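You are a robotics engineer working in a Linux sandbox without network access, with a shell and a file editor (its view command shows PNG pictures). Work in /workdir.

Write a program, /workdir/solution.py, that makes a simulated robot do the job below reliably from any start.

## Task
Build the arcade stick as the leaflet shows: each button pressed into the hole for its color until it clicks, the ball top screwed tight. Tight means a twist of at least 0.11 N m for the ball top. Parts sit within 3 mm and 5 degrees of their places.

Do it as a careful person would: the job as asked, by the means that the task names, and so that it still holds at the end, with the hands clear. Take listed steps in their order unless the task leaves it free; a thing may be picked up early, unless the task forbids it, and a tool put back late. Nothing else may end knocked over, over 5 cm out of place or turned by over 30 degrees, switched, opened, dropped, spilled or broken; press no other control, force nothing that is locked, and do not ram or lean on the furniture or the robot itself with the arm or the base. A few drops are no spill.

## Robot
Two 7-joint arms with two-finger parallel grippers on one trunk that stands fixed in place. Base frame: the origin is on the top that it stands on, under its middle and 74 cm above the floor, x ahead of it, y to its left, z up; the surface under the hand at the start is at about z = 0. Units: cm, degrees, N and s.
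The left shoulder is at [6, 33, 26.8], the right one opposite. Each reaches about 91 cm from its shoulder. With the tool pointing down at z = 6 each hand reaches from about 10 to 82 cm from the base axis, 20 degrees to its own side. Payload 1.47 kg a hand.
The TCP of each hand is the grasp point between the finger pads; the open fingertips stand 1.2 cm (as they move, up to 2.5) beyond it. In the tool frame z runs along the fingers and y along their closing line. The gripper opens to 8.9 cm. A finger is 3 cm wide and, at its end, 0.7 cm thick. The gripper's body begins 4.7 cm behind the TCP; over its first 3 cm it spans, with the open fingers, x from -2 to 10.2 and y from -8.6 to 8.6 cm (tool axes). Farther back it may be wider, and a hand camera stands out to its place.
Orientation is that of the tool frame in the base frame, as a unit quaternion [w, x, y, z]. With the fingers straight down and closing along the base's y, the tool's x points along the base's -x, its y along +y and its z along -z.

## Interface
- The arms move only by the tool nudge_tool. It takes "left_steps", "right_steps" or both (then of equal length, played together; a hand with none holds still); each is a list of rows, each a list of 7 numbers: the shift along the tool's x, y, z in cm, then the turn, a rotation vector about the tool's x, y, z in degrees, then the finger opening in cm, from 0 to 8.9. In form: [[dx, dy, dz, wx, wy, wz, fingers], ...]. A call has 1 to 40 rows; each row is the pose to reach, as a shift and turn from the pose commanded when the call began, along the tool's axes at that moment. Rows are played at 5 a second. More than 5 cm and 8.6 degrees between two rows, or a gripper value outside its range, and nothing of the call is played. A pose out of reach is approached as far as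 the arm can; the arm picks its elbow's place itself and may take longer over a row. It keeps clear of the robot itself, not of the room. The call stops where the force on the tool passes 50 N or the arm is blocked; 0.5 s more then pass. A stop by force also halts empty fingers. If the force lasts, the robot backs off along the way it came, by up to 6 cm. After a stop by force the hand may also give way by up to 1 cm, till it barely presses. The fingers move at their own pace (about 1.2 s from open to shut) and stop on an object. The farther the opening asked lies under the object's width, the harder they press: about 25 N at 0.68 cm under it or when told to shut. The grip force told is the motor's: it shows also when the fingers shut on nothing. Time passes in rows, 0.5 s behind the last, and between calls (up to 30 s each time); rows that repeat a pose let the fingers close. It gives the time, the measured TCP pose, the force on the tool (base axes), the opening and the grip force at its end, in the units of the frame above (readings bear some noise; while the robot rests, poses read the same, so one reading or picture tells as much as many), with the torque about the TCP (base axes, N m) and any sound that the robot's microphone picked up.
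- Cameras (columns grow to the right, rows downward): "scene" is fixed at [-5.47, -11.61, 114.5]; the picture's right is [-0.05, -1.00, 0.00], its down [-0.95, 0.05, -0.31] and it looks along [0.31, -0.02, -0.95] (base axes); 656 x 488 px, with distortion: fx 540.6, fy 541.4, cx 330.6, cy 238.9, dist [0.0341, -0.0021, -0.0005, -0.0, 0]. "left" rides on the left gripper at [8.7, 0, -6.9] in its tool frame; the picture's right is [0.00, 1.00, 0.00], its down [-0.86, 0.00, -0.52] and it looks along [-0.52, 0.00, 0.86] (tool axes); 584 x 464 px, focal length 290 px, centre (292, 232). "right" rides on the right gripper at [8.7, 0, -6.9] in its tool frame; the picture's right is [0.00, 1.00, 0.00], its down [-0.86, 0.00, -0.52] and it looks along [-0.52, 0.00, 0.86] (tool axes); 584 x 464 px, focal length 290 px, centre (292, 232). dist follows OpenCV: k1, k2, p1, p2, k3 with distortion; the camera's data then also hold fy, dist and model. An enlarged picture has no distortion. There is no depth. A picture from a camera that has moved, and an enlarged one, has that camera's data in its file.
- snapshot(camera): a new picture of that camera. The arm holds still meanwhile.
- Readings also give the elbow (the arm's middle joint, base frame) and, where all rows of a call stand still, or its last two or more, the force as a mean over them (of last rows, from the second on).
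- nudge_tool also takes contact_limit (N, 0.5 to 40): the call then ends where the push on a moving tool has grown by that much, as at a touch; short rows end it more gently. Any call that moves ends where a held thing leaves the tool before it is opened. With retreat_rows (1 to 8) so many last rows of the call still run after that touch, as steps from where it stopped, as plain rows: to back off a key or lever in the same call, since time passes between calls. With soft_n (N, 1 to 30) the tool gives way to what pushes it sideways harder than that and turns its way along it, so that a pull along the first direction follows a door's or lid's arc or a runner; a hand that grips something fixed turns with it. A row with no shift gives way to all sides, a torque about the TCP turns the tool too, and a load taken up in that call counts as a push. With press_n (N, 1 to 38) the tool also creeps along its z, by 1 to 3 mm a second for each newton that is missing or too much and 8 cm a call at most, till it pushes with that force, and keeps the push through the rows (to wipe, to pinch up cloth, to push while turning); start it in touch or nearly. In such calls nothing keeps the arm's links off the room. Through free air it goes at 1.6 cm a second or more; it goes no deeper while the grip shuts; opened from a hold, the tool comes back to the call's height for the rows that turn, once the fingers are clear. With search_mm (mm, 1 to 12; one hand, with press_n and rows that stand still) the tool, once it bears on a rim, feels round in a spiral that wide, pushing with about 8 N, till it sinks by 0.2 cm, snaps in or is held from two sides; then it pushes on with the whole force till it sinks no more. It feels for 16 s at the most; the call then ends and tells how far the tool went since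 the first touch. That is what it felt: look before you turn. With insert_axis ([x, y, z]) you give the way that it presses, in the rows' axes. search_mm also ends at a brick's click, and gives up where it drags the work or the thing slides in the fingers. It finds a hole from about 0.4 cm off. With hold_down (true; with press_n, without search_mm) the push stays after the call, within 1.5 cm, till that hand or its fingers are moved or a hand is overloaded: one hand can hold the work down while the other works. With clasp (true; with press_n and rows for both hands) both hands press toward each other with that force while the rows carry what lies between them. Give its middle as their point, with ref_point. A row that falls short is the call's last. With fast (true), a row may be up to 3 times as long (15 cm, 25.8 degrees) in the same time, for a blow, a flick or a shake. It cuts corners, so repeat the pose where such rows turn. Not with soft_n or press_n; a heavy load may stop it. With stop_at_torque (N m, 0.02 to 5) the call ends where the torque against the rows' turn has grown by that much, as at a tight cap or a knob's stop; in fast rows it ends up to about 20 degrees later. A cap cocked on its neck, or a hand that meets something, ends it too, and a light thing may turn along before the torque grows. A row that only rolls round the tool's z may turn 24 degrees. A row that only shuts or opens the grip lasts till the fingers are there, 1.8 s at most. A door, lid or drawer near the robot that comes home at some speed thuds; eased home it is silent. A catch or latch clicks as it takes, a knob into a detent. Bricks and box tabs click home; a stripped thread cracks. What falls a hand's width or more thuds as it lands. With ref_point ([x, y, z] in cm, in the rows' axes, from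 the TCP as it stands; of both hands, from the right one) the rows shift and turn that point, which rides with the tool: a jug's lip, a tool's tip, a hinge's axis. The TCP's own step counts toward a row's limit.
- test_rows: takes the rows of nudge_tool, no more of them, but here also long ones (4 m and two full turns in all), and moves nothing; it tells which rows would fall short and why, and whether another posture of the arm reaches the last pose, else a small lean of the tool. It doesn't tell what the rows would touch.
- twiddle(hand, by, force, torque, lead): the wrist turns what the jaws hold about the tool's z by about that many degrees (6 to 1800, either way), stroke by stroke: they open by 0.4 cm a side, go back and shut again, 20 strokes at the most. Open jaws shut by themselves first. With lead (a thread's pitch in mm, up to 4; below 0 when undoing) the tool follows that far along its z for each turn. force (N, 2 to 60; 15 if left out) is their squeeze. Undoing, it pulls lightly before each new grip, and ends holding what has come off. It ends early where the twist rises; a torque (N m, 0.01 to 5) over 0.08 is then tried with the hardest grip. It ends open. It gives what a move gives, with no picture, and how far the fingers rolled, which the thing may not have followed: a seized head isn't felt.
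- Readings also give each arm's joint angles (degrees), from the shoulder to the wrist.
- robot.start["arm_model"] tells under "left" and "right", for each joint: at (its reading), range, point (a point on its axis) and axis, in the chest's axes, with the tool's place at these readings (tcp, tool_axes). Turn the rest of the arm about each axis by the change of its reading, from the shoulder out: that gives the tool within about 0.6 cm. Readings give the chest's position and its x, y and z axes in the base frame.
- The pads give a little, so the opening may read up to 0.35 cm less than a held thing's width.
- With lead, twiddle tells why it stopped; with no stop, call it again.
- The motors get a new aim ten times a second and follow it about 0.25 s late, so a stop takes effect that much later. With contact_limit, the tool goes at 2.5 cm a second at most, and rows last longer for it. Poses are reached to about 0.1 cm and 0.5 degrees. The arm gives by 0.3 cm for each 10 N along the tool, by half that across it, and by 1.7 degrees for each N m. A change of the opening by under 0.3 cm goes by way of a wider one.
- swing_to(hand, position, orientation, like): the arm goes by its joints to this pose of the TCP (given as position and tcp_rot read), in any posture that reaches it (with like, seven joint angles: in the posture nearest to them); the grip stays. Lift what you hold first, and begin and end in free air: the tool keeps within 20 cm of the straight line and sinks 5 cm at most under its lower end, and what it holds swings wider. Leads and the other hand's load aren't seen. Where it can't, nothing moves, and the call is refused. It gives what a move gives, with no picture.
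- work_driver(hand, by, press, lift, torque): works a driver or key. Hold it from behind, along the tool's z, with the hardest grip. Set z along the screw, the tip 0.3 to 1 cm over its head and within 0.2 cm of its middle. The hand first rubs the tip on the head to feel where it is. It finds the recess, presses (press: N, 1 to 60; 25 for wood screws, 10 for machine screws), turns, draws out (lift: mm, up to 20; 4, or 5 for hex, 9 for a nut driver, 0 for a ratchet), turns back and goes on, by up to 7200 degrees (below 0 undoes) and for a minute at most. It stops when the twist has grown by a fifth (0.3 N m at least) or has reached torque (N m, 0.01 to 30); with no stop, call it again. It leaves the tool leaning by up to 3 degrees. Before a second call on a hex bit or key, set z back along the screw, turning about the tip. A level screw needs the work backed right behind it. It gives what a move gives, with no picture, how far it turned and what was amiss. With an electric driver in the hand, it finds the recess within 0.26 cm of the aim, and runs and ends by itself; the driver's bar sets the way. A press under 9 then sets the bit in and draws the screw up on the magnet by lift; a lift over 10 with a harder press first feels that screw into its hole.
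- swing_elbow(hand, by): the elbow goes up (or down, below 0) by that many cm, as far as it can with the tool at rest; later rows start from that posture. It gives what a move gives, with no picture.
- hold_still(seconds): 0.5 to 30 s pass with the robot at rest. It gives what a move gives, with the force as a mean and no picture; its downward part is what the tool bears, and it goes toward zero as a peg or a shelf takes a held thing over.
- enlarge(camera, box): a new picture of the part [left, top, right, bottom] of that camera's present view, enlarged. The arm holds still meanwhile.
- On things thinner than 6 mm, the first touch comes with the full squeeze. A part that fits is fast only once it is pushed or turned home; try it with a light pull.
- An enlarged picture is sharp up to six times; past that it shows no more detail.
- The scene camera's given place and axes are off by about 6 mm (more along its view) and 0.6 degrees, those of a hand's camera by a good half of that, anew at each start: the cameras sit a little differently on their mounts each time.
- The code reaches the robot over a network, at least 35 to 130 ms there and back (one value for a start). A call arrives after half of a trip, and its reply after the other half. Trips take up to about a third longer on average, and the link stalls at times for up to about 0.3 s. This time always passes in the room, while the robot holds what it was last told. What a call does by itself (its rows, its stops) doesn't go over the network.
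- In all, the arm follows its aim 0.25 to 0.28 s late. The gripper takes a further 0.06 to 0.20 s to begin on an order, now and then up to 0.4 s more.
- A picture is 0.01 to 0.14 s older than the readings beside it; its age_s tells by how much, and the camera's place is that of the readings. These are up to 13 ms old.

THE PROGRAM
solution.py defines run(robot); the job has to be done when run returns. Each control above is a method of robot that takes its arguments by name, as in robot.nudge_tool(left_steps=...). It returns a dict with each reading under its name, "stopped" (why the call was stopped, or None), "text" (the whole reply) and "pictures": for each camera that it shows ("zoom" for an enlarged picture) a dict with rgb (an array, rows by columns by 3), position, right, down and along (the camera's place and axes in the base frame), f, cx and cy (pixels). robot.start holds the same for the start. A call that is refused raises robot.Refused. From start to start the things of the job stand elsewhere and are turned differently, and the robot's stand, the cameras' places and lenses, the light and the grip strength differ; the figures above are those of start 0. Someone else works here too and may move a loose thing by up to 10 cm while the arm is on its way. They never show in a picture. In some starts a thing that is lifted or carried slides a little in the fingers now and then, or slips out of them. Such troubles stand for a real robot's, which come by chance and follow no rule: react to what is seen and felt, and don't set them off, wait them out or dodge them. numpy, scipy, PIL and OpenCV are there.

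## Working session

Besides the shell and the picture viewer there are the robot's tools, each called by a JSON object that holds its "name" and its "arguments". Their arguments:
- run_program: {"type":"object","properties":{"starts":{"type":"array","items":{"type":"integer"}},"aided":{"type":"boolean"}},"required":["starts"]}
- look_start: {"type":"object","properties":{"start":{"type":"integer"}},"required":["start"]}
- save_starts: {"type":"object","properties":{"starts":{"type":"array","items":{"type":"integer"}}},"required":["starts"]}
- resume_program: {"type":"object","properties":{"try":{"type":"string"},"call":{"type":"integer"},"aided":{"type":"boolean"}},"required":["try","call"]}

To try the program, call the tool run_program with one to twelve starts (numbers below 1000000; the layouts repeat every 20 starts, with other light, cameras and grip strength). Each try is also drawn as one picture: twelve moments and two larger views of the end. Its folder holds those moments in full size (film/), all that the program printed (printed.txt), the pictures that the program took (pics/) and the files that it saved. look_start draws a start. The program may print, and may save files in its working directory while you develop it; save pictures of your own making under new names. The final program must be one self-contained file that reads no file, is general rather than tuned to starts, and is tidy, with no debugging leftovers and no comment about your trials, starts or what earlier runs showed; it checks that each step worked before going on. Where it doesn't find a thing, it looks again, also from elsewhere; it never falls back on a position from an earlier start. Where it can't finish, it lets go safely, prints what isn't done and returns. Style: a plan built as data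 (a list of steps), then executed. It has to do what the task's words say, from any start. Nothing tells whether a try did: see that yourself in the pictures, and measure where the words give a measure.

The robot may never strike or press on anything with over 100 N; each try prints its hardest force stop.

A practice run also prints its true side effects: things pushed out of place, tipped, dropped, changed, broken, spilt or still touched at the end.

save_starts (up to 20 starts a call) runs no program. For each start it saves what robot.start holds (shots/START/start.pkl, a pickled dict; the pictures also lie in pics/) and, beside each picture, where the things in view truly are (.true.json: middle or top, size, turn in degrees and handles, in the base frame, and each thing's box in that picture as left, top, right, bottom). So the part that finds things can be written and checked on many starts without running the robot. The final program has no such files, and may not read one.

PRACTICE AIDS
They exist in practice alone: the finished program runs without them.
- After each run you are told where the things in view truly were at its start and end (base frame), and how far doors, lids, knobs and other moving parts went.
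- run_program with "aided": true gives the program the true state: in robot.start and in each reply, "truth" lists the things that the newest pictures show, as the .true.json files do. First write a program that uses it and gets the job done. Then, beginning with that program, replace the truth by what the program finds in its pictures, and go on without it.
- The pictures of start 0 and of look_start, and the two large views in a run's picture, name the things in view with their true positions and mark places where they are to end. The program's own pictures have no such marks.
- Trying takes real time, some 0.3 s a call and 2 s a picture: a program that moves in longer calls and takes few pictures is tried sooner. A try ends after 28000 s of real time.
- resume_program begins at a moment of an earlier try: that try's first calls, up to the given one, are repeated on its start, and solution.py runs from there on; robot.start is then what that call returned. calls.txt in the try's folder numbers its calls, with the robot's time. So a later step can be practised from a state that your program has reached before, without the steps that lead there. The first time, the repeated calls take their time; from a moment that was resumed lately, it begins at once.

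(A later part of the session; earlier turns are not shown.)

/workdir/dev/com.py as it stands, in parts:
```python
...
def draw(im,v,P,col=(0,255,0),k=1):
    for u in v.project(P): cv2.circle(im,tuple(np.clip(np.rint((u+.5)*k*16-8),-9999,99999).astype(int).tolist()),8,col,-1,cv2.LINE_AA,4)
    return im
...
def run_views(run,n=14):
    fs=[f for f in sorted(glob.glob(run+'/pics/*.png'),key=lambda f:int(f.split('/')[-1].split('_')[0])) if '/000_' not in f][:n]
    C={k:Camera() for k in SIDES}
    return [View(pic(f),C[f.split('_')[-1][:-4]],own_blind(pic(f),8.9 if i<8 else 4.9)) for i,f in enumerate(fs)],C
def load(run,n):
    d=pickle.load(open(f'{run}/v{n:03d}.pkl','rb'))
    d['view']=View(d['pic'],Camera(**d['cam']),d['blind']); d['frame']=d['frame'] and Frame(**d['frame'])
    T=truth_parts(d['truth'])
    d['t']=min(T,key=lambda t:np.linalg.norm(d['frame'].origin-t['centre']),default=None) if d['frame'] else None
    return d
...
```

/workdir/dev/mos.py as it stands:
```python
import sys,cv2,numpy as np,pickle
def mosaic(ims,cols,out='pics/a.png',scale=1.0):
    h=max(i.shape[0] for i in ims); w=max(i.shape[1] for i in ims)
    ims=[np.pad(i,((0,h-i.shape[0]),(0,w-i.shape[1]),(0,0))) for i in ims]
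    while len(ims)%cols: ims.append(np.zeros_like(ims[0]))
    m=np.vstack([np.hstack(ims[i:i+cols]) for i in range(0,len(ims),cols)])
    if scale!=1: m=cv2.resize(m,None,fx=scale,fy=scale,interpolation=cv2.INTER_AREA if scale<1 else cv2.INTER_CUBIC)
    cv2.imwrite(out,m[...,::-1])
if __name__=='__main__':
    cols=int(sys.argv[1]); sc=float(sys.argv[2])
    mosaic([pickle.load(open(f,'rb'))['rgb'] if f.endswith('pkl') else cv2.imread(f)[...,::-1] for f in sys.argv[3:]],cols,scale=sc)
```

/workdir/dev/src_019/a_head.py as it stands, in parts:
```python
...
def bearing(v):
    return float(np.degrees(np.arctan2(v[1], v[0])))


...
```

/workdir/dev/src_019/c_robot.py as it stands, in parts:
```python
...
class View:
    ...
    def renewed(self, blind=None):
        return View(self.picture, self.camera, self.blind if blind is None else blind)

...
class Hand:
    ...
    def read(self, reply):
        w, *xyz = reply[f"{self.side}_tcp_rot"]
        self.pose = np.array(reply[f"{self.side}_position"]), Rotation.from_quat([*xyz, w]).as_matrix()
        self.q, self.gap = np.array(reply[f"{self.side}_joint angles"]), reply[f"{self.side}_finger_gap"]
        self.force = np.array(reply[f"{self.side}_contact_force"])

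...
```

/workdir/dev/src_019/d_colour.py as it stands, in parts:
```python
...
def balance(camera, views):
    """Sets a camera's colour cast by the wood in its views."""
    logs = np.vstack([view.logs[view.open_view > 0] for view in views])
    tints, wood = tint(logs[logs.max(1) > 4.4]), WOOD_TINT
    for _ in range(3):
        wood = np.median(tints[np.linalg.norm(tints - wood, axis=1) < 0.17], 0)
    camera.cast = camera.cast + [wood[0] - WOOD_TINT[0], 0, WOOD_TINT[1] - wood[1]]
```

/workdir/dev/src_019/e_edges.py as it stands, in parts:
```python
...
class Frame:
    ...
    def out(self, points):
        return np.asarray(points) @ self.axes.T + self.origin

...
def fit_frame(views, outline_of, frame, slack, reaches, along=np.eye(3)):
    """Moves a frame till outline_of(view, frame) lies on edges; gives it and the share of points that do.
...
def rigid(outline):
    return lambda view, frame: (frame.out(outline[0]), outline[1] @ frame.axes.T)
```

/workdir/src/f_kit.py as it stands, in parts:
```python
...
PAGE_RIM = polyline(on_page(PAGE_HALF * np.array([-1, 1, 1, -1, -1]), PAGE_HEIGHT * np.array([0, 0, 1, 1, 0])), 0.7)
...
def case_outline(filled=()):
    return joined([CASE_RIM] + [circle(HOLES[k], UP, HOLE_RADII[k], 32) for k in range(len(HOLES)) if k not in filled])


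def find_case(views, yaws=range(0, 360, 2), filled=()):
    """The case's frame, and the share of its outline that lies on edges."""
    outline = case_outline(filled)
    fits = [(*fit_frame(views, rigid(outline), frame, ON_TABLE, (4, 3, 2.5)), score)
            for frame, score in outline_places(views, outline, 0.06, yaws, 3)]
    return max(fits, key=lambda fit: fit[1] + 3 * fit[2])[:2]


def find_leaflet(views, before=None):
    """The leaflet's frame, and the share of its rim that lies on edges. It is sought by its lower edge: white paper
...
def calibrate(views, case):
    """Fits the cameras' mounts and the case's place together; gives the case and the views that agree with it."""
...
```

{"name": "run_program", "arguments": {"starts": [101,112,103,104,105,106,108,111,113,114,117,119], "aided": true}}

```text
start 101: the program ran to its end; ended at 1248 s after 771 calls; force stops 1, the hardest at 50 N; side effects: none; picture: runs/020_start101/film.png
truly, at the start (base frame, cm): arcade stick case middle [26.5, -15.0, 4.7], turned -90.0 degrees; shaft cover middle [38.3, 12.7, 0.7], turned -91.0 degrees; ball top middle [12.4, 1.5, 1.7], turned -155.0 degrees; big teal button middle [26.5, -43.0, 2.3], turned -90.0 degrees; big yellow button middle [36.2, -54.4, 1.8], turned 35.0 degrees; big purple button middle [42.6, -55.6, 1.4], turned -142.0 degrees; big yellow button middle [38.0, -45.9, 1.8], turned 98.0 degrees; big purple button middle [8.1, -58.0, 1.4], turned 165.0 degrees; big teal button middle [8.4, -44.7, 1.4], turned 146.0 degrees; big orange button middle [27.8, -56.1, 1.6], turned 176.0 degrees; small white button middle [8.4, 11.2, 1.4], turned -96.0 degrees; small white button middle [41.8, 18.2, 1.4], turned 99.0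 degrees; leaflet middle [54.2, -15.2, 13.3], turned -85.0 degrees; blue dish towel middle [53.6, 23.5, 1.9], its own corners [[55.6, 39.3, 0.1], [60.3, 27.3, 0.1], [61.0, 12.5, 0.1], [57.7, 15.2, 1.3]], 24% lying open; big button board middle [26.5, -43.0, 0.5], turned -90.0 degrees; stick parts board middle [26.5, 13.0, 1.2], turned -90.0 degrees
truly, at the end (base frame, cm): arcade stick case middle [26.5, -15.0, 4.7], turned -90.0 degrees; dust washer middle [25.3, -6.5, 5.7], turned -170.0 degrees; shaft cover middle [25.3, -6.5, 7.1], turned 135.0 degrees; ball top middle [25.3, -6.5, 10.0], turned 110.0 degrees; big teal button middle [26.9, -14.4, 5.0], turned -75.0 degrees; big orange button middle [28.2, -18.3, 5.0], turned -64.0 degrees; big yellow button middle [28.2, -22.2, 5.0], turned -146.0 degrees; big purple button middle [27.6, -26.1, 5.0], turned -86.0 degrees; big yellow button middle [22.7, -14.4, 5.0], turned 72.0 degrees; big purple button middle [24.0, -18.3, 5.0], turned 161.0 degrees; big teal button middle [24.0, -22.2, 5.0], turned 175.0 degrees; big orange button middle [23.4, -26.1, 5.0], turned -146.0 degrees; small white button middle [33.2, -26.1, 5.0], turned -111.0 degrees; small red button middle [33.2, -18.3, 5.0], turned -180.0 degrees; small green button middle [33.2, -22.2, 5.0], turned -147.0 degrees; small white button middle [33.2, -14.4, 5.0], turned -116.0 degrees

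start 112: the program ran to its end; ended at 1013 s after 621 calls; force stops 1, the hardest at 70 N; side effects: none; picture: runs/020_start112/film.png
truly, at the start (base frame, cm): arcade stick case middle [31.5, 0.0, 4.7], turned -90.0 degrees; dust washer middle [31.5, 21.5, 1.9], turned -90.0 degrees; shaft cover middle [19.9, 21.3, 0.7], turned -87.0 degrees; ball top middle [16.9, 33.1, 1.7], turned 47.0 degrees; big teal button middle [33.1, -46.3, 1.4], turned -109.0 degrees; big orange button middle [40.3, -43.3, 1.4], turned -141.0 degrees; big yellow button middle [15.6, -4.8, 1.4], turned -82.0 degrees; big purple button middle [39.0, -23.5, 2.3], turned 117.0 degrees; big yellow button middle [25.3, -45.6, 1.4], turned -95.0 degrees; big purple button middle [51.8, -27.2, 1.4], turned -164.0 degrees; big teal button middle [37.7, -32.0, 2.3], turned -20.0 degrees; big orange button middle [47.1, -39.5, 1.4], turned -40.0 degrees; small white button middle [15.7, 6.4, 1.4], turned -70.0 degrees; small red button middle [46.5, 32.1, 1.4], turned -39.0 degrees; small green button middle [14.5, 22.3, 1.4], turned -8.0 degrees; blue dish towel middle [58.9, 39.0, 2.2], its own corners [[60.6, 54.3, 0.1], [65.3, 42.2, 0.1], [66.3, 27.6, 0.7], [64.2, 32.8, 3.4]], 21% lying open
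truly, at the end (base frame, cm): arcade stick case middle [31.1, 0.3, 4.7], turned -90.0 degrees; dust washer middle [30.0, 8.8, 5.7], turned -62.0 degrees; shaft cover middle [30.0, 8.8, 7.1], turned -74.0 degrees; ball top middle [30.0, 8.8, 10.0], turned -46.0 degrees; big teal button middle [31.5, 0.9, 5.0], turned 24.0 degrees; big orange button middle [27.9, -10.8, 5.0], turned -100.0 degrees; big yellow button middle [27.3, 0.9, 5.0], turned 157.0 degrees; big purple button middle [32.1, -10.8, 5.0], turned 145.0 degrees; big yellow button middle [32.8, -6.9, 5.0], turned -19.0 degrees; big purple button middle [28.6, -3.0, 5.0], turned 163.0 degrees; big teal button middle [28.6, -6.9, 5.0], turned 128.0 degrees; big orange button middle [32.8, -3.0, 5.0], turned 51.0 degrees; small white button middle [37.7, -10.9, 5.0], turned -117.0 degrees; small red button middle [37.8, -3.1, 5.0], turned -65.0 degrees; small green button middle [37.8, -7.0, 5.0], turned 129.0 degrees; small white button middle [37.8, 0.8, 5.0], turned -106.0 degrees

start 103: the program ran to its end; ended at 8536 s after 4502 calls; force stops 1, the hardest at 50 N; side effects: stick big1 on the floor; stick big3 on the floor; picture: runs/020_start103/film.png
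truly, at the start (base frame, cm): arcade stick case middle [31.5, 0.0, 4.7], turned -90.0 degrees; dust washer middle [31.5, 21.5, 1.9], turned -90.0 degrees; shaft cover middle [16.7, 15.0, 1.3], turned -135.0 degrees; ball top middle [43.7, 29.2, 1.7], turned -1.0 degrees; big teal button middle [23.9, -37.6, 2.3], turned -138.0 degrees; big orange button middle [15.4, 3.1, 1.4], turned -93.0 degrees; big yellow button middle [52.0, -24.1, 1.4], turned -124.0 degrees; big purple button middle [37.1, -46.9, 1.4], turned 60.0 degrees; big yellow button middle [24.6, -43.6, 1.4], turned -17.0 degrees; big purple button middle [49.2, -30.3, 1.4], turned -98.0 degrees; big teal button middle [37.7, -36.7, 2.3], turned -154.0 degrees; big orange button middle [31.5, -34.5, 2.3], turned -90.0 degrees; small white button middle [29.8, 43.0, 1.4], turned 86.0 degrees; small red button middle [16.3, 28.6, 1.4], turned 61.0 degrees; small green button middle [20.8, 43.8, 1.4], turned -75.0 degrees; small white button middle [19.0, 15.3, 1.3], turned 125.0 degrees
truly, at the end (base frame, cm): arcade stick case middle [37.0, -0.7, 4.7], turned -92.0 degrees; dust washer middle [29.0, 15.6, 0.1], turned -90.0 degrees; shaft cover middle [16.5, 14.5, 1.3], turned -136.0 degrees; ball top middle [43.7, 29.2, 1.7], turned -1.0 degrees; big teal button middle [35.4, -84.4, -72.6], turned 177.0 degrees; big orange button middle [33.5, -11.6, 5.0], turned -149.0 degrees; big yellow button middle [-37.8, -50.9, -72.6], turned -126.0 degrees; big purple button middle [37.7, -11.8, 5.0], turned 122.0 degrees; big yellow button middle [38.4, -7.9, 5.0], turned 46.0 degrees; big purple button middle [34.4, -3.9, 5.0], turned 160.0 degrees; big teal button middle [37.5, -0.1, 5.0], turned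 -50.0 degrees; big orange button middle [38.6, -4.1, 5.0], turned -13.0 degrees; small white button middle [43.3, -12.1, 5.0], turned -63.0 degrees; small red button middle [43.6, -4.3, 5.0], turned -82.0 degrees; small green button middle [43.4, -8.2, 5.0], turned 43.0 degrees; small white button middle [43.8, -0.4, 5.0], turned -117.0 degrees
Not done: yellow big button in hole 9: none is to be found within reach
Not done: teal big button in hole 11: none is to be found within reach
Not done: dust washer on the shaft: the fingers could not lift it
Not done: shaft cover on the shaft: the part under it is not on
Not done: ball top screwed tight: the part under it is not on

start 104: the program ran to its end; ended at 1019 s after 612 calls; force stops 0; side effects: none; picture: runs/020_start104/film.png
truly, at the start (base frame, cm): arcade stick case middle [26.5, -15.0, 4.7], turned -90.0 degrees; dust washer middle [26.5, 6.5, 1.9], turned -90.0 degrees; shaft cover middle [19.0, 26.2, 1.3], turned 71.0 degrees; ball top middle [33.0, 6.5, 3.0], turned -90.0 degrees; big teal button middle [12.4, -56.1, 1.4], turned -65.0 degrees; big orange button middle [20.0, -36.5, 2.3], turned -90.0 degrees; big yellow button middle [32.8, -51.0, 2.3], turned -163.0 degrees; big purple button middle [35.6, -61.4, 1.4], turned 171.0 degrees; big yellow button middle [43.4, -47.3, 1.4], turned -155.0 degrees; big purple button middle [8.3, -49.9, 1.4], turned -52.0 degrees; big teal button middle [43.1, -55.4, 1.4], turned 2.0 degrees; big orange button middle [33.2, -40.9, 2.3], turned -122.0 degrees; small white button middle [38.9, 19.6, 1.4], turned -164.0 degrees; small red button middle [47.0, 12.9, 1.4], turned -76.0 degrees; small green button middle [13.6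, 21.3, 1.4], turned 129.0 degrees; small white button middle [20.2, 31.9, 1.4], turned -56.0 degrees
truly, at the end (base frame, cm): arcade stick case middle [26.5, -15.0, 4.7], turned -90.0 degrees; dust washer middle [25.2, -6.5, 5.7], turned -165.0 degrees; shaft cover middle [25.3, -6.5, 7.1], turned -3.0 degrees; ball top middle [25.2, -6.5, 10.0], turned 120.0 degrees; big teal button middle [24.0, -22.2, 5.0], turned 78.0 degrees; big orange button middle [23.4, -26.1, 5.0], turned -44.0 degrees; big yellow button middle [28.2, -22.2, 5.0], turned -73.0 degrees; big purple button middle [27.6, -26.1, 5.0], turned -99.0 degrees; big yellow button middle [22.7, -14.4, 5.0], turned 102.0 degrees; big purple button middle [24.0, -18.3, 5.0], turned -40.0 degrees; big teal button middle [26.9, -14.4, 5.0], turned 119.0 degrees; big orange button middle [28.2, -18.3, 5.0], turned -34.0 degrees; small white button middle [33.2, -14.4, 5.0], turned 42.0 degrees; small red button middle [33.2, -18.3, 5.0], turned -147.0 degrees; small green button middle [33.2, -22.2, 5.0], turned -76.0 degrees; small white button middle [33.2, -26.1, 5.0], turned 64.0 degrees

start 105: the program ran to its end; ended at 1094 s after 708 calls; force stops 0; side effects: none; picture: runs/020_start105/film.png
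truly, at the start (base frame, cm): arcade stick case middle [31.5, 0.0, 4.7], turned -90.0 degrees; dust washer middle [31.5, 21.5, 1.9], turned -90.0 degrees; shaft cover middle [42.3, 29.9, 1.3], turned 142.0 degrees; ball top middle [18.9, 20.7, 1.7], turned -171.0 degrees; big teal button middle [26.5, -41.1, 1.6], turned 6.0 degrees; big orange button middle [16.3, -6.0, 1.4], turned 106.0 degrees; big yellow button middle [44.0, -41.0, 1.4], turned -17.0 degrees; big purple button middle [36.3, -46.7, 1.4], turned -90.0 degrees; big yellow button middle [10.8, -24.6, 1.4], turned 3.0 degrees; big purple button middle [51.9, -27.2, 1.4], turned 75.0 degrees; big teal button middle [45.0, -30.7, 1.4], turned -156.0 degrees; big orange button middle [35.5, -36.8, 2.3], turned -113.0 degrees; small white button middle [35.4, 43.4, 1.4], turned -84.0 degrees; small red button middle [11.9, 10.5, 1.4], turned 30.0 degrees; small green button middle [13.9, 27.6, 1.4], turned -112.0 degrees; small white button middle [47.4, 28.2, 1.4], turned 22.0 degrees
truly, at the end (base frame, cm): arcade stick case middle [31.5, 0.0, 4.7], turned -90.0 degrees; dust washer middle [30.3, 8.5, 5.7], turned 87.0 degrees; shaft cover middle [30.3, 8.5, 7.1], turned 129.0 degrees; ball top middle [30.3, 8.5, 10.0], turned 172.0 degrees; big teal button middle [29.0, -7.2, 5.0], turned -124.0 degrees; big orange button middle [28.4, -11.1, 5.0], turned -167.0 degrees; big yellow button middle [33.2, -7.2, 5.0], turned 13.0 degrees; big purple button middle [29.0, -3.3, 5.0], turned -87.0 degrees; big yellow button middle [27.7, 0.6, 5.0], turned -102.0 degrees; big purple button middle [32.6, -11.1, 5.0], turned 72.0 degrees; big teal button middle [31.9, 0.6, 5.0], turned -82.0 degrees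; big orange button middle [33.2, -3.3, 5.0], turned -68.0 degrees; small white button middle [38.2, -11.1, 5.0], turned 124.0 degrees; small red button middle [38.2, -3.3, 5.0], turned 72.0 degrees; small green button middle [38.2, -7.2, 5.0], turned 113.0 degrees; small white button middle [38.2, 0.6, 5.0], turned 130.0 degrees

start 106: the program ran to its end; ended at 1101 s after 674 calls; force stops 0; side effects: none; picture: runs/020_start106/film.png
truly, at the start (base frame, cm): arcade stick case middle [31.5, 20.0, 4.7], turned -90.0 degrees; dust washer middle [31.5, 41.5, 1.9], turned -90.0 degrees; shaft cover middle [21.5, 62.6, 1.3], turned -76.0 degrees; ball top middle [17.7, 45.8, 1.7], turned -127.0 degrees; big teal button middle [49.1, -2.8, 1.4], turned -83.0 degrees; big purple button middle [55.5, -6.5, 1.4], turned 124.0 degrees; big yellow button middle [34.3, -25.6, 1.4], turned -71.0 degrees; big purple button middle [38.0, -8.0, 2.3], turned -90.0 degrees; small white button middle [16.8, 58.8, 1.4], turned 87.0 degrees; small red button middle [44.5, 37.6, 1.4], turned 117.0 degrees; small green button middle [34.0, 63.5, 1.4], turned -84.0 degrees; small white button middle [44.7, 52.7, 1.4], turned 58.0 degrees; leaflet middle [58.5, 27.8, 13.3], turned -92.0 degrees; big button board middle [31.5, -8.0, 0.5], turned -90.0 degrees; stick parts board middle [31.5, 48.0, 1.2], turned -90.0 degrees; pink record cloth middle [63.4, -24.5, 1.5], its own corners [[56.5, -17.5, 0.1], [60.8, -24.8, 0.1], [65.7, -38.7, 0.2], [58.2, -23.7, 2.4]], 27% lying open
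truly, at the end (base frame, cm): arcade stick case middle [31.5, 20.0, 4.7], turned -90.0 degrees; dust washer middle [30.3, 28.5, 5.7], turned 166.0 degrees; shaft cover middle [30.3, 28.5, 7.1], turned -154.0 degrees; ball top middle [30.2, 28.5, 10.0], turned 118.0 degrees; big teal button middle [31.9, 20.6, 5.0], turned -26.0 degrees; big yellow button middle [33.2, 12.8, 5.0], turned 161.0 degrees; big purple button middle [32.6, 8.9, 5.0], turned -10.0 degrees; big yellow button middle [27.7, 20.6, 5.0], turned -131.0 degrees; big purple button middle [29.0, 16.7, 5.0], turned 4.0 degrees; big orange button middle [33.2, 16.7, 5.0], turned -118.0 degrees; small white button middle [38.2, 20.6, 5.0], turned 164.0 degrees; small red button middle [38.2, 16.7, 5.0], turned 95.0 degrees; small green button middle [38.2, 12.8, 5.0], turned -175.0 degrees; small white button middle [38.2, 8.9, 5.0], turned -19.0 degrees

start 108: the program ran to its end; ended at 1035 s after 621 calls; force stops 0; side effects: none; picture: runs/020_start108/film.png
truly, at the start (base frame, cm): arcade stick case middle [31.5, 0.0, 4.7], turned -90.0 degrees; dust washer middle [31.8, 20.9, 1.9], turned -91.0 degrees; shaft cover middle [45.1, 16.3, 1.3], turned -25.0 degrees; ball top middle [38.3, 20.8, 3.0], turned -91.0 degrees; big teal button middle [9.3, -17.6, 1.4], turned 6.0 degrees; big orange button middle [40.8, -39.8, 1.4], turned 34.0 degrees; big yellow button middle [50.2, -26.9, 1.4], turned 42.0 degrees; big purple button middle [39.0, -23.0, 2.3], turned -133.0 degrees; big yellow button middle [16.1, -30.1, 1.4], turned 150.0 degrees; big purple button middle [41.0, -29.6, 2.3], turned 55.0 degrees; big teal button middle [18.2, -42.8, 1.4], turned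 4.0 degrees; big orange button middle [27.7, -44.1, 1.4], turned 172.0 degrees; small white button middle [18.1, 32.3, 1.4], turned 81.0 degrees; small red button middle [24.7, 41.9, 1.4], turned 46.0 degrees; small green button middle [47.5, 25.7, 1.4], turned 164.0 degrees; small white button middle [9.2, 21.8, 1.4], turned 106.0 degrees
truly, at the end (base frame, cm): arcade stick case middle [31.5, 0.0, 4.7], turned -90.0 degrees; dust washer middle [30.3, 8.5, 5.7], turned 81.0 degrees; shaft cover middle [30.3, 8.5, 7.1], turned -45.0 degrees; ball top middle [30.3, 8.5, 10.0], turned -80.0 degrees; big teal button middle [31.9, 0.6, 5.0], turned -102.0 degrees; big orange button middle [28.4, -11.1, 5.0], turned 152.0 degrees; big yellow button middle [27.7, 0.6, 5.0], turned 116.0 degrees; big purple button middle [29.0, -3.3, 5.0], turned -72.0 degrees; big yellow button middle [33.2, -7.2, 5.0], turned -151.0 degrees; big purple button middle [32.6, -11.1, 5.0], turned 66.0 degrees; big teal button middle [29.0, -7.2, 5.0], turned -38.0 degrees; big orange button middle [33.2, -3.3, 5.0], turned -38.0 degrees; small white button middle [38.2, 0.6, 5.0], turned -13.0 degrees; small red button middle [38.2, -3.3, 5.0], turned 162.0 degrees; small green button middle [38.2, -7.2, 5.0], turned 80.0 degrees; small white button middle [38.2, -11.1, 5.0], turned -95.0 degrees

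start 111: the program ran to its end; ended at 1142 s after 696 calls; force stops 0; side effects: none; picture: runs/020_start111/film.png
truly, at the start (base frame, cm): arcade stick case middle [31.5, -10.0, 4.7], turned -90.0 degrees; dust washer middle [31.5, 13.1, 1.9], turned -90.0 degrees; shaft cover middle [23.3, 34.6, 1.3], turned -61.0 degrees; ball top middle [43.1, 10.3, 1.7], turned -157.0 degrees; big teal button middle [46.7, -50.6, 1.4], turned 141.0 degrees; big orange button middle [17.7, -40.9, 1.4], turned -175.0 degrees; big yellow button middle [47.4, -41.5, 1.4], turned -25.0 degrees; big yellow button middle [13.2, -25.8, 1.4], turned -101.0 degrees; big purple button middle [37.4, -35.7, 2.3], turned -129.0 degrees; big teal button middle [43.7, -35.4, 1.4], turned -147.0 degrees; big orange button middle [25.2, -52.0, 1.4], turned 119.0 degrees; small white button middle [15.1, -0.3, 1.4], turned -33.0 degrees; small red button middle [15.8, 5.5, 1.4], turned 159.0 degrees; small green button middle [11.7, 25.9, 1.4], turned 135.0 degrees; small white button middle [15.8, 11.1, 1.4], turned 178.0 degrees; big button board middle [31.5, -38.0, 0.5], turned -90.0 degrees
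truly, at the end (base frame, cm): arcade stick case middle [31.5, -10.0, 4.7], turned -90.0 degrees; dust washer middle [30.3, -1.5, 5.7], turned 90.0 degrees; shaft cover middle [30.3, -1.5, 7.1], turned 159.0 degrees; ball top middle [30.3, -1.5, 10.0], turned 150.0 degrees; big teal button middle [31.9, -9.4, 5.0], turned 160.0 degrees; big orange button middle [33.2, -13.3, 5.0], turned -36.0 degrees; big yellow button middle [33.2, -17.2, 5.0], turned 23.0 degrees; big purple button middle [29.0, -13.3, 5.0], turned 72.0 degrees; big yellow button middle [27.7, -9.4, 5.0], turned 168.0 degrees; big purple button middle [32.6, -21.1, 5.0], turned -79.0 degrees; big teal button middle [29.0, -17.2, 5.0], turned -79.0 degrees; big orange button middle [28.4, -21.1, 5.0], turned -79.0 degrees; small white button middle [38.2, -21.1, 5.0], turned 71.0 degrees; small red button middle [38.2, -13.3, 5.0], turned 52.0 degrees; small green button middle [38.2, -17.2, 5.0], turned -1.0 degrees; small white button middle [38.2, -9.4, 5.0], turned -18.0 degrees

start 113: the program ran to its end; ended at 12569 s after 6003 calls; force stops 0; side effects: stick big2 on the floor; stick small1 on the floor; stick small3 on the floor; wash cloth was pushed out of place; picture: runs/020_start113/film.png
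truly, at the start (base frame, cm): arcade stick case middle [31.5, -10.0, 4.7], turned -90.0 degrees; dust washer middle [31.5, 11.5, 1.9], turned -90.0 degrees; shaft cover middle [17.7, 19.3, 1.3], turned 101.0 degrees; ball top middle [19.0, 25.5, 1.7], turned 24.0 degrees; big orange button middle [16.7, -17.0, 1.4], turned 115.0 degrees; big yellow button middle [52.3, -37.1, 1.4], turned -8.0 degrees; big purple button middle [45.2, -37.5, 1.4], turned 23.0 degrees; big purple button middle [28.6, -57.1, 1.4], turned -43.0 degrees; big teal button middle [24.4, -50.1, 1.6], turned -3.0 degrees; big orange button middle [34.9, -43.2, 2.3], turned 4.0 degrees; small white button middle [55.0, 19.1, 1.4], turned 19.0 degrees; small red button middle [17.5, -1.8, 1.4], turned -14.0 degrees; small green button middle [16.2, -11.6, 1.4], turned -164.0 degrees; small white button middle [34.0, 34.4, 1.4], turned 104.0 degrees; big button board middle [31.5, -38.0, 0.5], turned -90.0 degrees; stick parts board middle [31.5, 18.0, 1.2], turned -90.0 degrees
truly, at the end (base frame, cm): arcade stick case middle [27.8, -1.5, 4.7], turned -72.0 degrees; dust washer middle [24.0, 6.2, 5.7], turned 99.0 degrees; shaft cover middle [17.7, 19.3, 1.3], turned 101.0 degrees; ball top middle [15.8, 26.5, 1.7], turned 127.0 degrees; big teal button middle [28.0, -0.8, 5.0], turned 59.0 degrees; big orange button middle [-31.3, -67.8, -72.6], turned 156.0 degrees; big purple button middle [32.4, -11.7, 5.0], turned -48.0 degrees; big yellow button middle [39.6, 16.7, 1.4], turned -131.0 degrees; big purple button middle [26.5, -5.4, 5.0], turned -37.0 degrees; big teal button middle [27.7, -9.1, 5.0], turned -161.0 degrees; big orange button middle [30.5, -4.1, 5.0], turned 110.0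 degrees; small red button middle [25.7, 26.7, 2.3], turned 139.0 degrees; small green button middle [-57.9, -45.5, -72.7], turned -22.0 degrees; small white button middle [34.0, 1.2, 5.0], turned 32.0 degrees; blue dish towel middle [58.7, 28.6, 1.9], its own corners [[60.6, 44.3, 0.1], [65.3, 32.2, 0.1], [66.1, 17.4, 0.1], [63.8, 21.5, 1.2]], 24% lying open; leaflet middle [53.9, -11.5, 5.1], turned -95.0 degrees
  File "solution.py", line 1466, in examine
    note("  examine", part.colour, part.frame.origin, kind and kind.name, colour, round(share, 2), frame=frame, view=close)
    ~~~~^^^^^^^^^^^^^^^^^^^^^^^^^^^^^^^^^^^^^^^^^^^^^^^^^^^^^^^^^^^^^^^^^^^^^^^^^^^^^^^^^^^^^^^^^^^^^^^^^^^^^^^^^^^^^^^^^^^
  File "solution.py", line 1874, in note
    extra = f"tilt {angle(frame.axes[:, 2], UP):.0f}" + (f" ERR {frame.origin - t['centre']} {t['name']} T{t['tilt']}" if t else '')
                                                                                                           ~^^^^^^^^
KeyError: 'tilt'

start 114: the program ran to its end; ended at 1087 s after 641 calls; force stops 0; side effects: none; picture: runs/020_start114/film.png
truly, at the start (base frame, cm): arcade stick case middle [31.5, 0.0, 4.7], turned -90.0 degrees; dust washer middle [31.5, 21.5, 1.9], turned -90.0 degrees; shaft cover middle [45.9, 12.9, 1.3], turned -126.0 degrees; ball top middle [45.0, 30.7, 1.7], turned -10.0 degrees; big teal button middle [25.3, -34.8, 2.3], turned 22.0 degrees; big orange button middle [15.5, -4.2, 1.4], turned -87.0 degrees; big yellow button middle [43.3, -40.2, 1.4], turned 125.0 degrees; big purple button middle [33.3, -46.0, 1.4], turned 130.0 degrees; big yellow button middle [9.5, -24.8, 1.4], turned 175.0 degrees; big purple button middle [37.3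, -32.6, 2.3], turned -174.0 degrees; big teal button middle [14.7, -39.4, 1.4], turned 77.0 degrees; big orange button middle [40.8, -22.5, 2.3], turned -4.0 degrees; small white button middle [35.6, 42.2, 1.4], turned -66.0 degrees; small red button middle [26.2, 47.0, 1.4], turned -144.0 degrees; small green button middle [17.8, 23.9, 1.4], turned -175.0 degrees; small white button middle [15.6, 8.7, 1.4], turned 57.0 degrees
truly, at the end (base frame, cm): arcade stick case middle [31.5, 0.0, 4.7], turned -90.0 degrees; dust washer middle [30.3, 8.5, 5.7], turned 82.0 degrees; shaft cover middle [30.3, 8.5, 7.1], turned -135.0 degrees; ball top middle [30.3, 8.5, 10.0], turned -114.0 degrees; big teal button middle [31.9, 0.6, 5.0], turned 141.0 degrees; big orange button middle [28.4, -11.1, 5.0], turned -57.0 degrees; big yellow button middle [33.2, -7.2, 5.0], turned 124.0 degrees; big purple button middle [32.6, -11.1, 5.0], turned -153.0 degrees; big yellow button middle [27.7, 0.6, 5.0], turned 57.0 degrees; big purple button middle [29.0, -3.3, 5.0], turned -155.0 degrees; big teal button middle [29.0, -7.2, 5.0], turned 169.0 degrees; big orange button middle [33.2, -3.3, 5.0], turned 39.0 degrees; small white button middle [38.2, 0.6, 5.0], turned 11.0 degrees; small red button middle [38.2, -3.3, 5.0], turned 115.0 degrees; small green button middle [38.2, -7.2, 5.0], turned -53.0 degrees; small white button middle [38.2, -11.1, 5.0], turned 12.0 degrees

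start 117: the program ran to its end; ended at 1034 s after 620 calls; force stops 0; side effects: none; picture: runs/020_start117/film.png
truly, at the start (base frame, cm): arcade stick case middle [31.5, 0.0, 4.7], turned -90.0 degrees; dust washer middle [31.5, 21.5, 1.9], turned -90.0 degrees; shaft cover middle [17.8, 15.8, 1.3], turned 46.0 degrees; ball top middle [16.7, 21.3, 1.7], turned -55.0 degrees; big teal button middle [49.2, -28.2, 1.4], turned 175.0 degrees; big orange button middle [16.7, 0.3, 1.4], turned -32.0 degrees; big yellow button middle [32.8, -33.6, 2.3], turned 65.0 degrees; big purple button middle [46.8, -35.7, 1.4], turned 160.0 degrees; big purple button middle [22.0, -46.5, 1.4], turned -91.0 degrees; big teal button middle [36.9, -44.6, 1.4], turned 178.0 degrees; big orange button middle [14.2, -25.6, 1.4], turned -18.0 degrees; small white button middle [18.0, 34.0, 1.4], turned -171.0 degrees; small red button middle [36.5, 44.4, 1.4], turned -124.0 degrees; small green button middle [47.9, 26.5, 1.4], turned 24.0 degrees; small white button middle [46.4, 32.3, 1.4], turned 30.0 degrees; leaflet middle [57.4, -0.1, 13.3], turned -91.0 degrees
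truly, at the end (base frame, cm): arcade stick case middle [31.5, 0.0, 4.7], turned -90.0 degrees; dust washer middle [30.3, 8.5, 5.7], turned 147.0 degrees; shaft cover middle [30.3, 8.5, 7.1], turned 17.0 degrees; ball top middle [30.3, 8.5, 10.0], turned -70.0 degrees; big teal button middle [29.0, -7.2, 5.0], turned -32.0 degrees; big orange button middle [33.2, -3.3, 5.0], turned -35.0 degrees; big yellow button middle [27.7, 0.6, 5.0], turned -6.0 degrees; big purple button middle [32.6, -11.1, 5.0], turned -140.0 degrees; big yellow button middle [33.2, -7.2, 5.0], turned 160.0 degrees; big purple button middle [29.0, -3.3, 5.0], turned -86.0 degrees; big teal button middle [31.9, 0.6, 5.0], turned -50.0 degrees; big orange button middle [28.4, -11.1, 5.0], turned -4.0 degrees; small white button middle [38.2, -11.1, 5.0], turned -48.0 degrees; small red button middle [38.2, -3.3, 5.0], turned 178.0 degrees; small green button middle [38.2, -7.2, 5.0], turned -17.0 degrees; small white button middle [38.2, 0.6, 5.0], turned 155.0 degrees

start 119: the program ran to its end; ended at 1173 s after 676 calls; force stops 0; side effects: none; picture: runs/020_start119/film.png
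truly, at the start (base frame, cm): arcade stick case middle [31.5, 0.0, 4.7], turned -90.0 degrees; dust washer middle [31.5, 21.5, 1.9], turned -90.0 degrees; shaft cover middle [17.5, 40.6, 1.3], turned 153.0 degrees; ball top middle [43.9, 17.2, 1.7], turned 133.0 degrees; big teal button middle [43.0, -30.6, 1.4], turned -68.0 degrees; big orange button middle [26.4, -44.0, 1.4], turned 123.0 degrees; big yellow button middle [17.3, -26.2, 1.4], turned 172.0 degrees; big purple button middle [50.9, -29.9, 1.4], turned 150.0 degrees; big purple button middle [36.8, -23.5, 2.3], turned -46.0 degrees; big teal button middle [35.2, -33.4, 2.3], turned -112.0 degrees; big orange button middle [41.4, -42.7, 1.4], turned -75.0 degrees; small white button middle [16.9, 24.9, 1.3], turned -85.0 degrees; small red button middle [18.5, 34.6, 1.4], turned -130.0 degrees; small green button middle [45.8, 24.1, 1.4], turned 88.0 degrees; small white button middle [29.6, 44.6, 1.4], turned 14.0 degrees; leaflet middle [59.2, 10.6, 13.3], turned -91.0 degrees
truly, at the end (base frame, cm): arcade stick case middle [31.5, 0.0, 4.7], turned -90.0 degrees; dust washer middle [30.3, 8.5, 5.7], turned 85.0 degrees; shaft cover middle [30.3, 8.5, 7.1], turned 36.0 degrees; ball top middle [30.3, 8.5, 10.0], turned 99.0 degrees; big teal button middle [31.9, 0.6, 5.0], turned 18.0 degrees; big orange button middle [33.2, -3.3, 5.0], turned -146.0 degrees; big yellow button middle [27.7, 0.6, 5.0], turned -144.0 degrees; big purple button middle [32.6, -11.1, 5.0], turned 161.0 degrees; big yellow button middle [33.2, -7.2, 5.0], turned 132.0 degrees; big purple button middle [29.0, -3.3, 5.0], turned -121.0 degrees; big teal button middle [29.0, -7.2, 5.0], turned -123.0 degrees; big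 orange button middle [28.4, -11.1, 5.0], turned 56.0 degrees; small white button middle [38.2, 0.6, 5.0], turned -64.0 degrees; small red button middle [38.2, -3.3, 5.0], turned 57.0 degrees; small green button middle [38.2, -7.2, 5.0], turned 60.0 degrees; small white button middle [38.2, -11.1, 5.0], turned -33.0 degrees
```

```bash
cd /workdir; for s in 101 112; do echo == $s; grep -B6 -A4 -E 'call .*(force|stopped|blocked)' runs/020_start$s/log.txt | grep -v 'torque asked' | cut -c1-210 | head -24; done; grep END runs/020_*/log.txt | cut -c6-70
```

```text
== 101
635/463   press -0.04 10.8 [False, True] 
636/464 orange big button in hole 12 
654/473   examine orange [ 27.77 -57.09   1.4 ] big button orange 0.8 tilt 84 ERR [-0.09  0.01 -0.03] big orange button T83 #51
677/483   again [ 0.14 -0.01 -0.01] 0.85 tilt 83 ERR [ 0.04 -0.01 -0.04] big orange button T83 #52
681/485   pick right 14.7 lean -24 [-0.04  0.05 -0.03] [-59.9  11.1   5.3 139.5  13.4  51.1  18.9] 
683/486   grip 3.29 [-0.05  0.04 -0.02] 
689/489     call swing_to stopped (right hand): the force on the tool passed its limit at 50 N (the readings are from after the stop); the commanded pose is now the measured one None 
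689/489   ! the right arm was stopped: stopped (right hand): the force on the tool passed its limit at 50 N (the readings are from after the stop); the commanded pose is now the measured one 
693/492     refused swing_to it found no way there; nothing moved 
693/493     refused swing_to it found no way there; nothing moved 
694/495     refused swing_to it found no way there; nothing moved 
== 112
650/479 shaft cover on the shaft 
654/483   examine red [19.66 21.09  1.4 ] shaft cover red 0.89 tilt 89 ERR [ 0.01  0.06 -0.06] shaft cover T90 #54
662/489   again [0.01 0.   0.03] 0.95 tilt 89 ERR [ 0.02  0.06 -0.03] shaft cover T90 #55
666/491   pick right 14.7 lean 1 [-0.08 -0.08  0.05] [  73.8   32.5    2.7  107.4   -1.5   40.2 -106.4] 
668/492   grip 1.38 [-0.07 -0.08  0.05] 
673/495     refused swing_to it found no way there; nothing moved 
680/497     call swing_to stopped (right hand): the force on the tool passed its limit at 70 N (the readings are from after the stop); the commanded pose is now the measured one None 
680/497   ! the right arm was stopped: stopped (right hand): the force on the tool passed its limit at 70 N (the readings are from after the stop); the commanded pose is now the measured one 
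682/499     refused swing_to it found no way there; nothing moved 
682/500     refused swing_to it found no way there; nothing moved 
684/502     refused swing_to it found no way there; nothing moved 
020_start101/log.txt:1248/771 END real 1915 cpu 169 
020_start103/log.txt:8536/4502 END real 11696 cpu 1212 
020_start104/log.txt:1019/612 END real 1595 cpu 94 
020_start105/log.txt:1094/708 END real 1665 cpu 116 
020_start106/log.txt:1101/674 END real 1723 cpu 123 
020_start108/log.txt:1035/621 END real 1659 cpu 108 
020_start111/log.txt:1142/696 END real 1749 cpu 133 
020_start112/log.txt:1013/621 END real 1631 cpu 107 
020_start113/log.txt:12568/6003 END real 15824 cpu 1414 
020_start114/log.txt:1087/641 END real 1633 cpu 136 
020_start117/log.txt:1034/620 END real 1670 cpu 101 
020_start119/log.txt:1173/676 END real 1731 cpu 123 
```

```bash
cd /workdir && for s in 103 113; do echo == $s; n=$(grep -n -m1 -E ' ! |stopped|thud' runs/020_start$s/log.txt | cut -d: -f1); sed -n "$((n-8)),$((n+24))p" runs/020_start$s/log.txt | cut -c1-200; done
```

```text
== 103
== 113sed: invalid option -- '3'
Usage: sed [OPTION]... {script-only-if-no-other-script} [input-file]...

  -n, --quiet, --silent
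                 suppress automatic printing of pattern space
      --debug
                 annotate program execution
  -e script, --expression=script
                 add the script to the commands to be executed
  -f script-file, --file=script-file
                 add the contents of script-file to the commands to be executed
  --follow-symlinks
                 follow symlinks when processing in place
  -i[SUFFIX], --in-place[=SUFFIX]
                 edit files in place (makes backup if SUFFIX supplied)
  -l N, --line-length=N
                 specify the desired line-wrap length for the 'l' command
  --posix
                 disable all GNU extensions.
  -E, -r, --regexp-extended
                 use extended regular expressions in the script
                 (for portability use POSIX -E).
  -s, --separate
                 consider files as separate rather than as a single,
                 continuous long stream.
      --sandbox
                 operate in sandbox mode (disable e/r/w commands).
  -u, --unbuffered
                 load minimal amounts of data from the input files and flush
                 the output buffers more often
  -z, --null-data
                 separate lines by NUL characters
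      --help     display this help and exit
      --version  output version information and exit

If no -e, --expression, -f, or --file option is given, then the first
non-option argument is taken as the sed script to interpret.  All
remaining arguments are names of input files; if no input files are
specified, then the standard input is read.

GNU sed home page: <https://www.gnu.org/software/sed/>.
General help using GNU software: <https://www.gnu.org/gethelp/>.
sed: -e expression #1, char 5: invalid usage of line address 0
```

```bash
cd /workdir && for s in 103 113; do echo == $s; head -42 runs/020_start$s/log.txt | cut -c1-200; done
```

```text
== 103
103/49 ready [31.89 -0.1   0.  ] 9 [-0.07 -0.03 -0.16  0.25 -0.06 -0.06] [ 0.88 -0.15 -0.06 -0.05 -0.32  0.3 ] 
103/49 white small button in hole 1 
108/53   examine white [18.84 15.31  1.4 ] small button white 0.89 tilt 83 ERR [ 0.02  0.11 -0.01] small white button T83 #1
117/57   examine red [16.45 15.18  1.4 ] shaft cover red 0.82 tilt 1 ERR [0.01 0.15 0.02] shaft cover T0 #2
125/62   ! the case is not where it was 
210/102   round [36.72 -0.72 -0.  ] 0.78 0.64 [('white', array([  5.85, -65.35,   1.4 ]), 1.0), ('white', array([ 24.83, -62.39,   1.4 ]), 1.0), ('purple', array([ 38.8 , -72.72,   1.4 ]), 1.0), ('whi
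214/106   examine white [19.3  16.11  1.36] small button white 0.81 tilt 84 ERR [-0.3   0.44  0.04] small white button T83 #3
220/112   again [-0.11 -0.05 -0.06] 0.76 tilt 83 ERR [-0.4   0.4  -0.02] small white button T83 #4
224/114   pick right 8.7 lean -24 [ 0.09  0.08 -0.  ] [ 77.   19.4  -2.9 134.4 -61.9  11.6 -91.4] 
226/115   grip 2.71 [0.08 0.12 0.1 ] 
231/119     refused swing_to it found no way there; nothing moved 
231/120     refused swing_to it found no way there; nothing moved 
236/126   load [-0.09  0.7   0.09] 51.1 0.39 0.75 2.71 tilt 9 ERR [ 0.27  0.65 -0.  ] small white button T6 #5
236/126   ! it has turned in the fingers 
245/129     call swing_to stopped (right hand): the force on the tool passed its limit at 50 N (the readings are from after the stop); the commanded pose is now the measured one None 
245/129   ! the right arm was stopped: stopped (right hand): the force on the tool passed its limit at 50 N (the readings are from after the stop); the commanded pose is now the measured one 
246/131     refused swing_to it found no way there; nothing moved 
248/133     refused swing_to it found no way there; nothing moved 
248/135     refused swing_to it found no way there; nothing moved 
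251/138     refused swing_to it found no way there; nothing moved 
252/140     refused swing_to it found no way there; nothing moved 
256/145   load [-0.61  0.88  0.1 ] 76.9 0.43 0.6 2.71 tilt 26 ERR [ 0.22 -0.86 -0.51] small white button T21 #6
256/145   ! it has turned in the fingers 
264/152   load [-0.14  0.73 -0.2 ] 71.7 0.37 0.8 2.71 tilt 9 ERR [ 0.66 -0.34 -0.04] small white button T9 #7
270/154   down [30.  31.2  0.9] 12 lean 65 [ 0.01  0.04 -0.02] [-0.2  0.3  0.2] right [ 74.5  55.4   0.7 111.9  13.7 -52.5  -0.7] 
280/162   examine white [28.93 31.33  2.34] small button white 0.89 tilt 1 ERR [-0.38 -0.55 -0.02] small white button T0 #8
285/168   again [-0.01 -0.01  0.01] 0.93 tilt 1 ERR [-0.38 -0.56 -0.01] small white button T0 #9
289/170   pick right 1.0 lean 0 [-0.18  0.02  0.01] [ 70.5  53.8   0.   66.5  -0.2  59.7 115.6] 
291/171   grip 2.72 [-0.17  0.02  0.02] 
296/176   case [-0.56 -0.29 -0.04] 0.57 
296/177   load [-0.06  0.6   0.01] -6.8 0.48 0.74 2.72 tilt 7 ERR [-0.56 -0.16 -0.01] small white button T0 #10
298/179   case [-0.04 -0.   -0.05] 0.94 
298/180   load [ 0.04  0.62 -0.09] -0.2 0.4 0.84 2.72 tilt 6 ERR [-0.55 -0.33  0.04] small white button T7 #11
299/182   case [-0.06 -0.01 -0.04] 0.94 
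299/183   load [ 0.    0.64 -0.06] -0.2 0.52 0.82 2.72 tilt 0 ERR [-0.57 -0.29  0.1 ] small white button T1 #12
304/185   lead 0.9 0.93 False [-0.04 -0.02 -0.93] [ 40.6  16.9   0.5 121.    0.7  42.4 115.3] 
314/192     call nudge_tool None snap 
314/192   press 0.02 6.8 [False, True] 
315/193 red small button in hole 2 
320/199   examine red [16.1  28.31  1.4 ] small button red 0.84 tilt 1 ERR [-0.18 -0.6  -0.03] small red button T0 #13
325/205   again [-0.02 -0.03  0.03] 0.82 tilt 0 ERR [-0.2  -0.63  0.  ] small red button T0 #14
329/207   pick right 3.6 lean -15 [-0.15 -0.02 -0.09] [75.1 39.4  1.7 95.6 19.9 42.6 91.8] 
== 113
101/47 ready [ 31.49 -10.01  -0.  ] 13 [ 0.21 -0.04  0.37  0.11  0.17 -0.21] [-0.   -0.04 -0.45 -0.33 -0.18 -0.33] 
101/47 white small button in hole 1 
106/52   examine white [55.12 18.71  1.4 ] small button white 0.86 tilt 0 ERR [-0.08 -0.03  0.  ] small white button T0 #1
112/58   again [ 0.01 -0.04  0.01] 0.74 tilt 0 ERR [-0.07 -0.07  0.01] small white button T0 #2
117/60   pick left 3.0 lean -10 [ 0.    0.03 -0.04] [ 11.5  27.2   1.4 113.6  11.   45.   49.6] 
119/61   grip 2.74 [ 0.01  0.03 -0.02] 
128/68   case [-0.08 -0.02 -0.02] 0.45 
128/68   ! the case is not where it was 
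177/90   round [31.47 -9.98 -0.  ] 0.52 0.33 [('orange', array([ 15.17, -39.01,   1.4 ]), 1.0), ('red', array([ 17.93, -15.83,   1.4 ]), 1.0)] 
192/97   ! the leaflet is not where it was 
238/119   round [31.48 -9.98  0.  ] 0.58 0.34 [('white', array([38.6 , -0.62,  7.  ]), 1.0), ('white', array([ -5.87, -32.02,   1.4 ]), 1.0), ('white', array([ -5.69, -19.  ,   1.4 ]), 1.0), ('red', a
254/126   case [-0.07 -0.05 -0.01] 0.46 
254/126   ! the case is not where it was 
304/148   round [31.48 -9.98 -0.  ] 0.51 0.32 [] 
319/155   case [-0.04 -0.08 -0.01] 0.46 
319/155   ! the case is not where it was 
365/177   round [31.49 -9.99 -0.  ] 0.57 0.34 [] 
380/184   ! the leaflet is not where it was 
427/206   round [ 31.49 -10.     0.  ] 0.52 0.32 [] 
443/213   ! the leaflet is not where it was 
448/215     call swing_to stopped (left hand): the held thing left the tool; the commanded pose is now the measured one thud 
448/215   ! it slipped out of the fingers 
449/216     call swing_to None thud 
534/253   round [ 31.44 -10.06   0.  ] 0.54 0.35 [] 
540/257   examine white [34.29 34.57  1.41] small button white 0.87 tilt 1 ERR [ 0.01 -0.05 -0.04] small white button T0 #3
546/263   again [-0.02  0.03  0.03] 0.93 tilt 0 ERR [-0.01 -0.02 -0.01] small white button T0 #4
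551/265   pick right 1.6 lean -10 [-0.01  0.02 -0.  ] [  68.5   63.4    2.9   52.3  -12.7   59.1 -119.2] 
554/266   grip 2.73 [-0.01  0.03  0.01] 
560/271   case [ 0.05 -0.02 -0.02] 0.61 
560/272   load [ 0.05  0.02 -0.06] -10.1 0.81 0.81 2.73 tilt 0 ERR [0.03 0.04 0.02] small white button T0 #5
561/274   ! the leaflet is not where it was 
565/276     refused swing_to it found no way there; nothing moved 
619/301   round [ 31.42 -10.1    0.  ] 0.83 0.36 [] 
635/308   case [ 0.12  0.09 -0.03] 0.74 
635/309   load [ 0.04 -0.02 -0.02] -14.9 0.72 0.83 2.73 tilt 5 ERR [ 0.06 -0.05 -0.  ] small white button T4 #6
637/311   case [ 0.13  0.08 -0.02] 0.79 
637/312   load [ 0.07  0.02 -0.03] -13.4 0.76 0.78 2.73 tilt 1 ERR [ 0.08  0.03 -0.02] small white button T0 #7
641/314   lead 0.9 -0.39 True [0.04 0.08 0.39] [  36.3   -4.3    3.5  148.5  -21.9   30.  -106.9] 
642/316   case [ 0.13  0.09 -0.02] 0.78 
642/317   load [ 0.05  0.02 -0.04] -13.9 0.8 0.8 2.73 tilt 1 ERR [ 0.05  0.03 -0.03] small white button T1 #8
646/319   lead 0.9 -0.39 True [0.01 0.04 0.39] [  36.1   -4.5    3.9  148.8  -23.4   29.8 -105.4] 
647/321   case [ 0.12  0.07 -0.01] 0.74 
```

```bash
cd /workdir && python - <<'E'
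exec(open('dev/com.py').read())
run='runs/020_start113'
V,C=run_views(run,18)
W=V[:8]
for c in C.values(): balance(c,[v.renewed() for v in W if v.camera is c])
W=[v.renewed() for v in W]; case,ag=calibrate(W,find_case(W)[0]); W=[v.renewed() for v in W]
f,s=find_leaflet(W); print(len(ag),case.origin,f.origin,bearing(f.axes[:,0]),s)
T=pickle.load(open(run+'/v001.pkl','rb'))['truth']; print([(t['name'],t['centre'],t.get('yaw')) for t in T if 'leaflet' in t['name']])
V=[v.renewed() for v in V]
print([round(fit_frame([v],rigid(PAGE_RIM),f,(0.3,0.3,0.1,0.2,0.2,0.5),(6,3,2))[1],2) for v in V])
print([round(fit_frame([v],rigid(case_outline()),case,(0.3,0.3,0.1,0.2,0.2,0.5),(6,3,2.5))[1],2) for v in V])
mosaic([draw(v.picture['rgb'].copy(),v,f.out(PAGE_RIM[0])) for v in [V[k] for k in (0,2,4,6,13,16)]],3,scale=0.9)
E
for n in 1 2 3 4 5; do python - <<E
import pickle
T=pickle.load(open('/workdir/runs/020_start113/v00$n.pkl','rb'))['truth']; print([(t['name'],t['centre'],t.get('yaw')) for t in T if 'leaflet' in t['name'] or 'case' in t['name']])
E
done
```

```text
[('arcade stick case', [31.5, -10.0, 4.7], -90.0)]
[('arcade stick case', [31.5, -10.0, 4.7], -90.0)]
[('arcade stick case', [31.5, -10.0, 4.7], -90.0)]
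[('arcade stick case', [31.5, -10.0, 4.7], -90.0)]
[('arcade stick case', [31.5, -10.0, 4.7], -90.0), ('leaflet', [42.5, -31.9, 6.5], -107.0)]Traceback (most recent call last):
  File "<stdin>", line 3, in <module>
  File "<string>", line 46, in run_views
KeyError: 'zoom'
```

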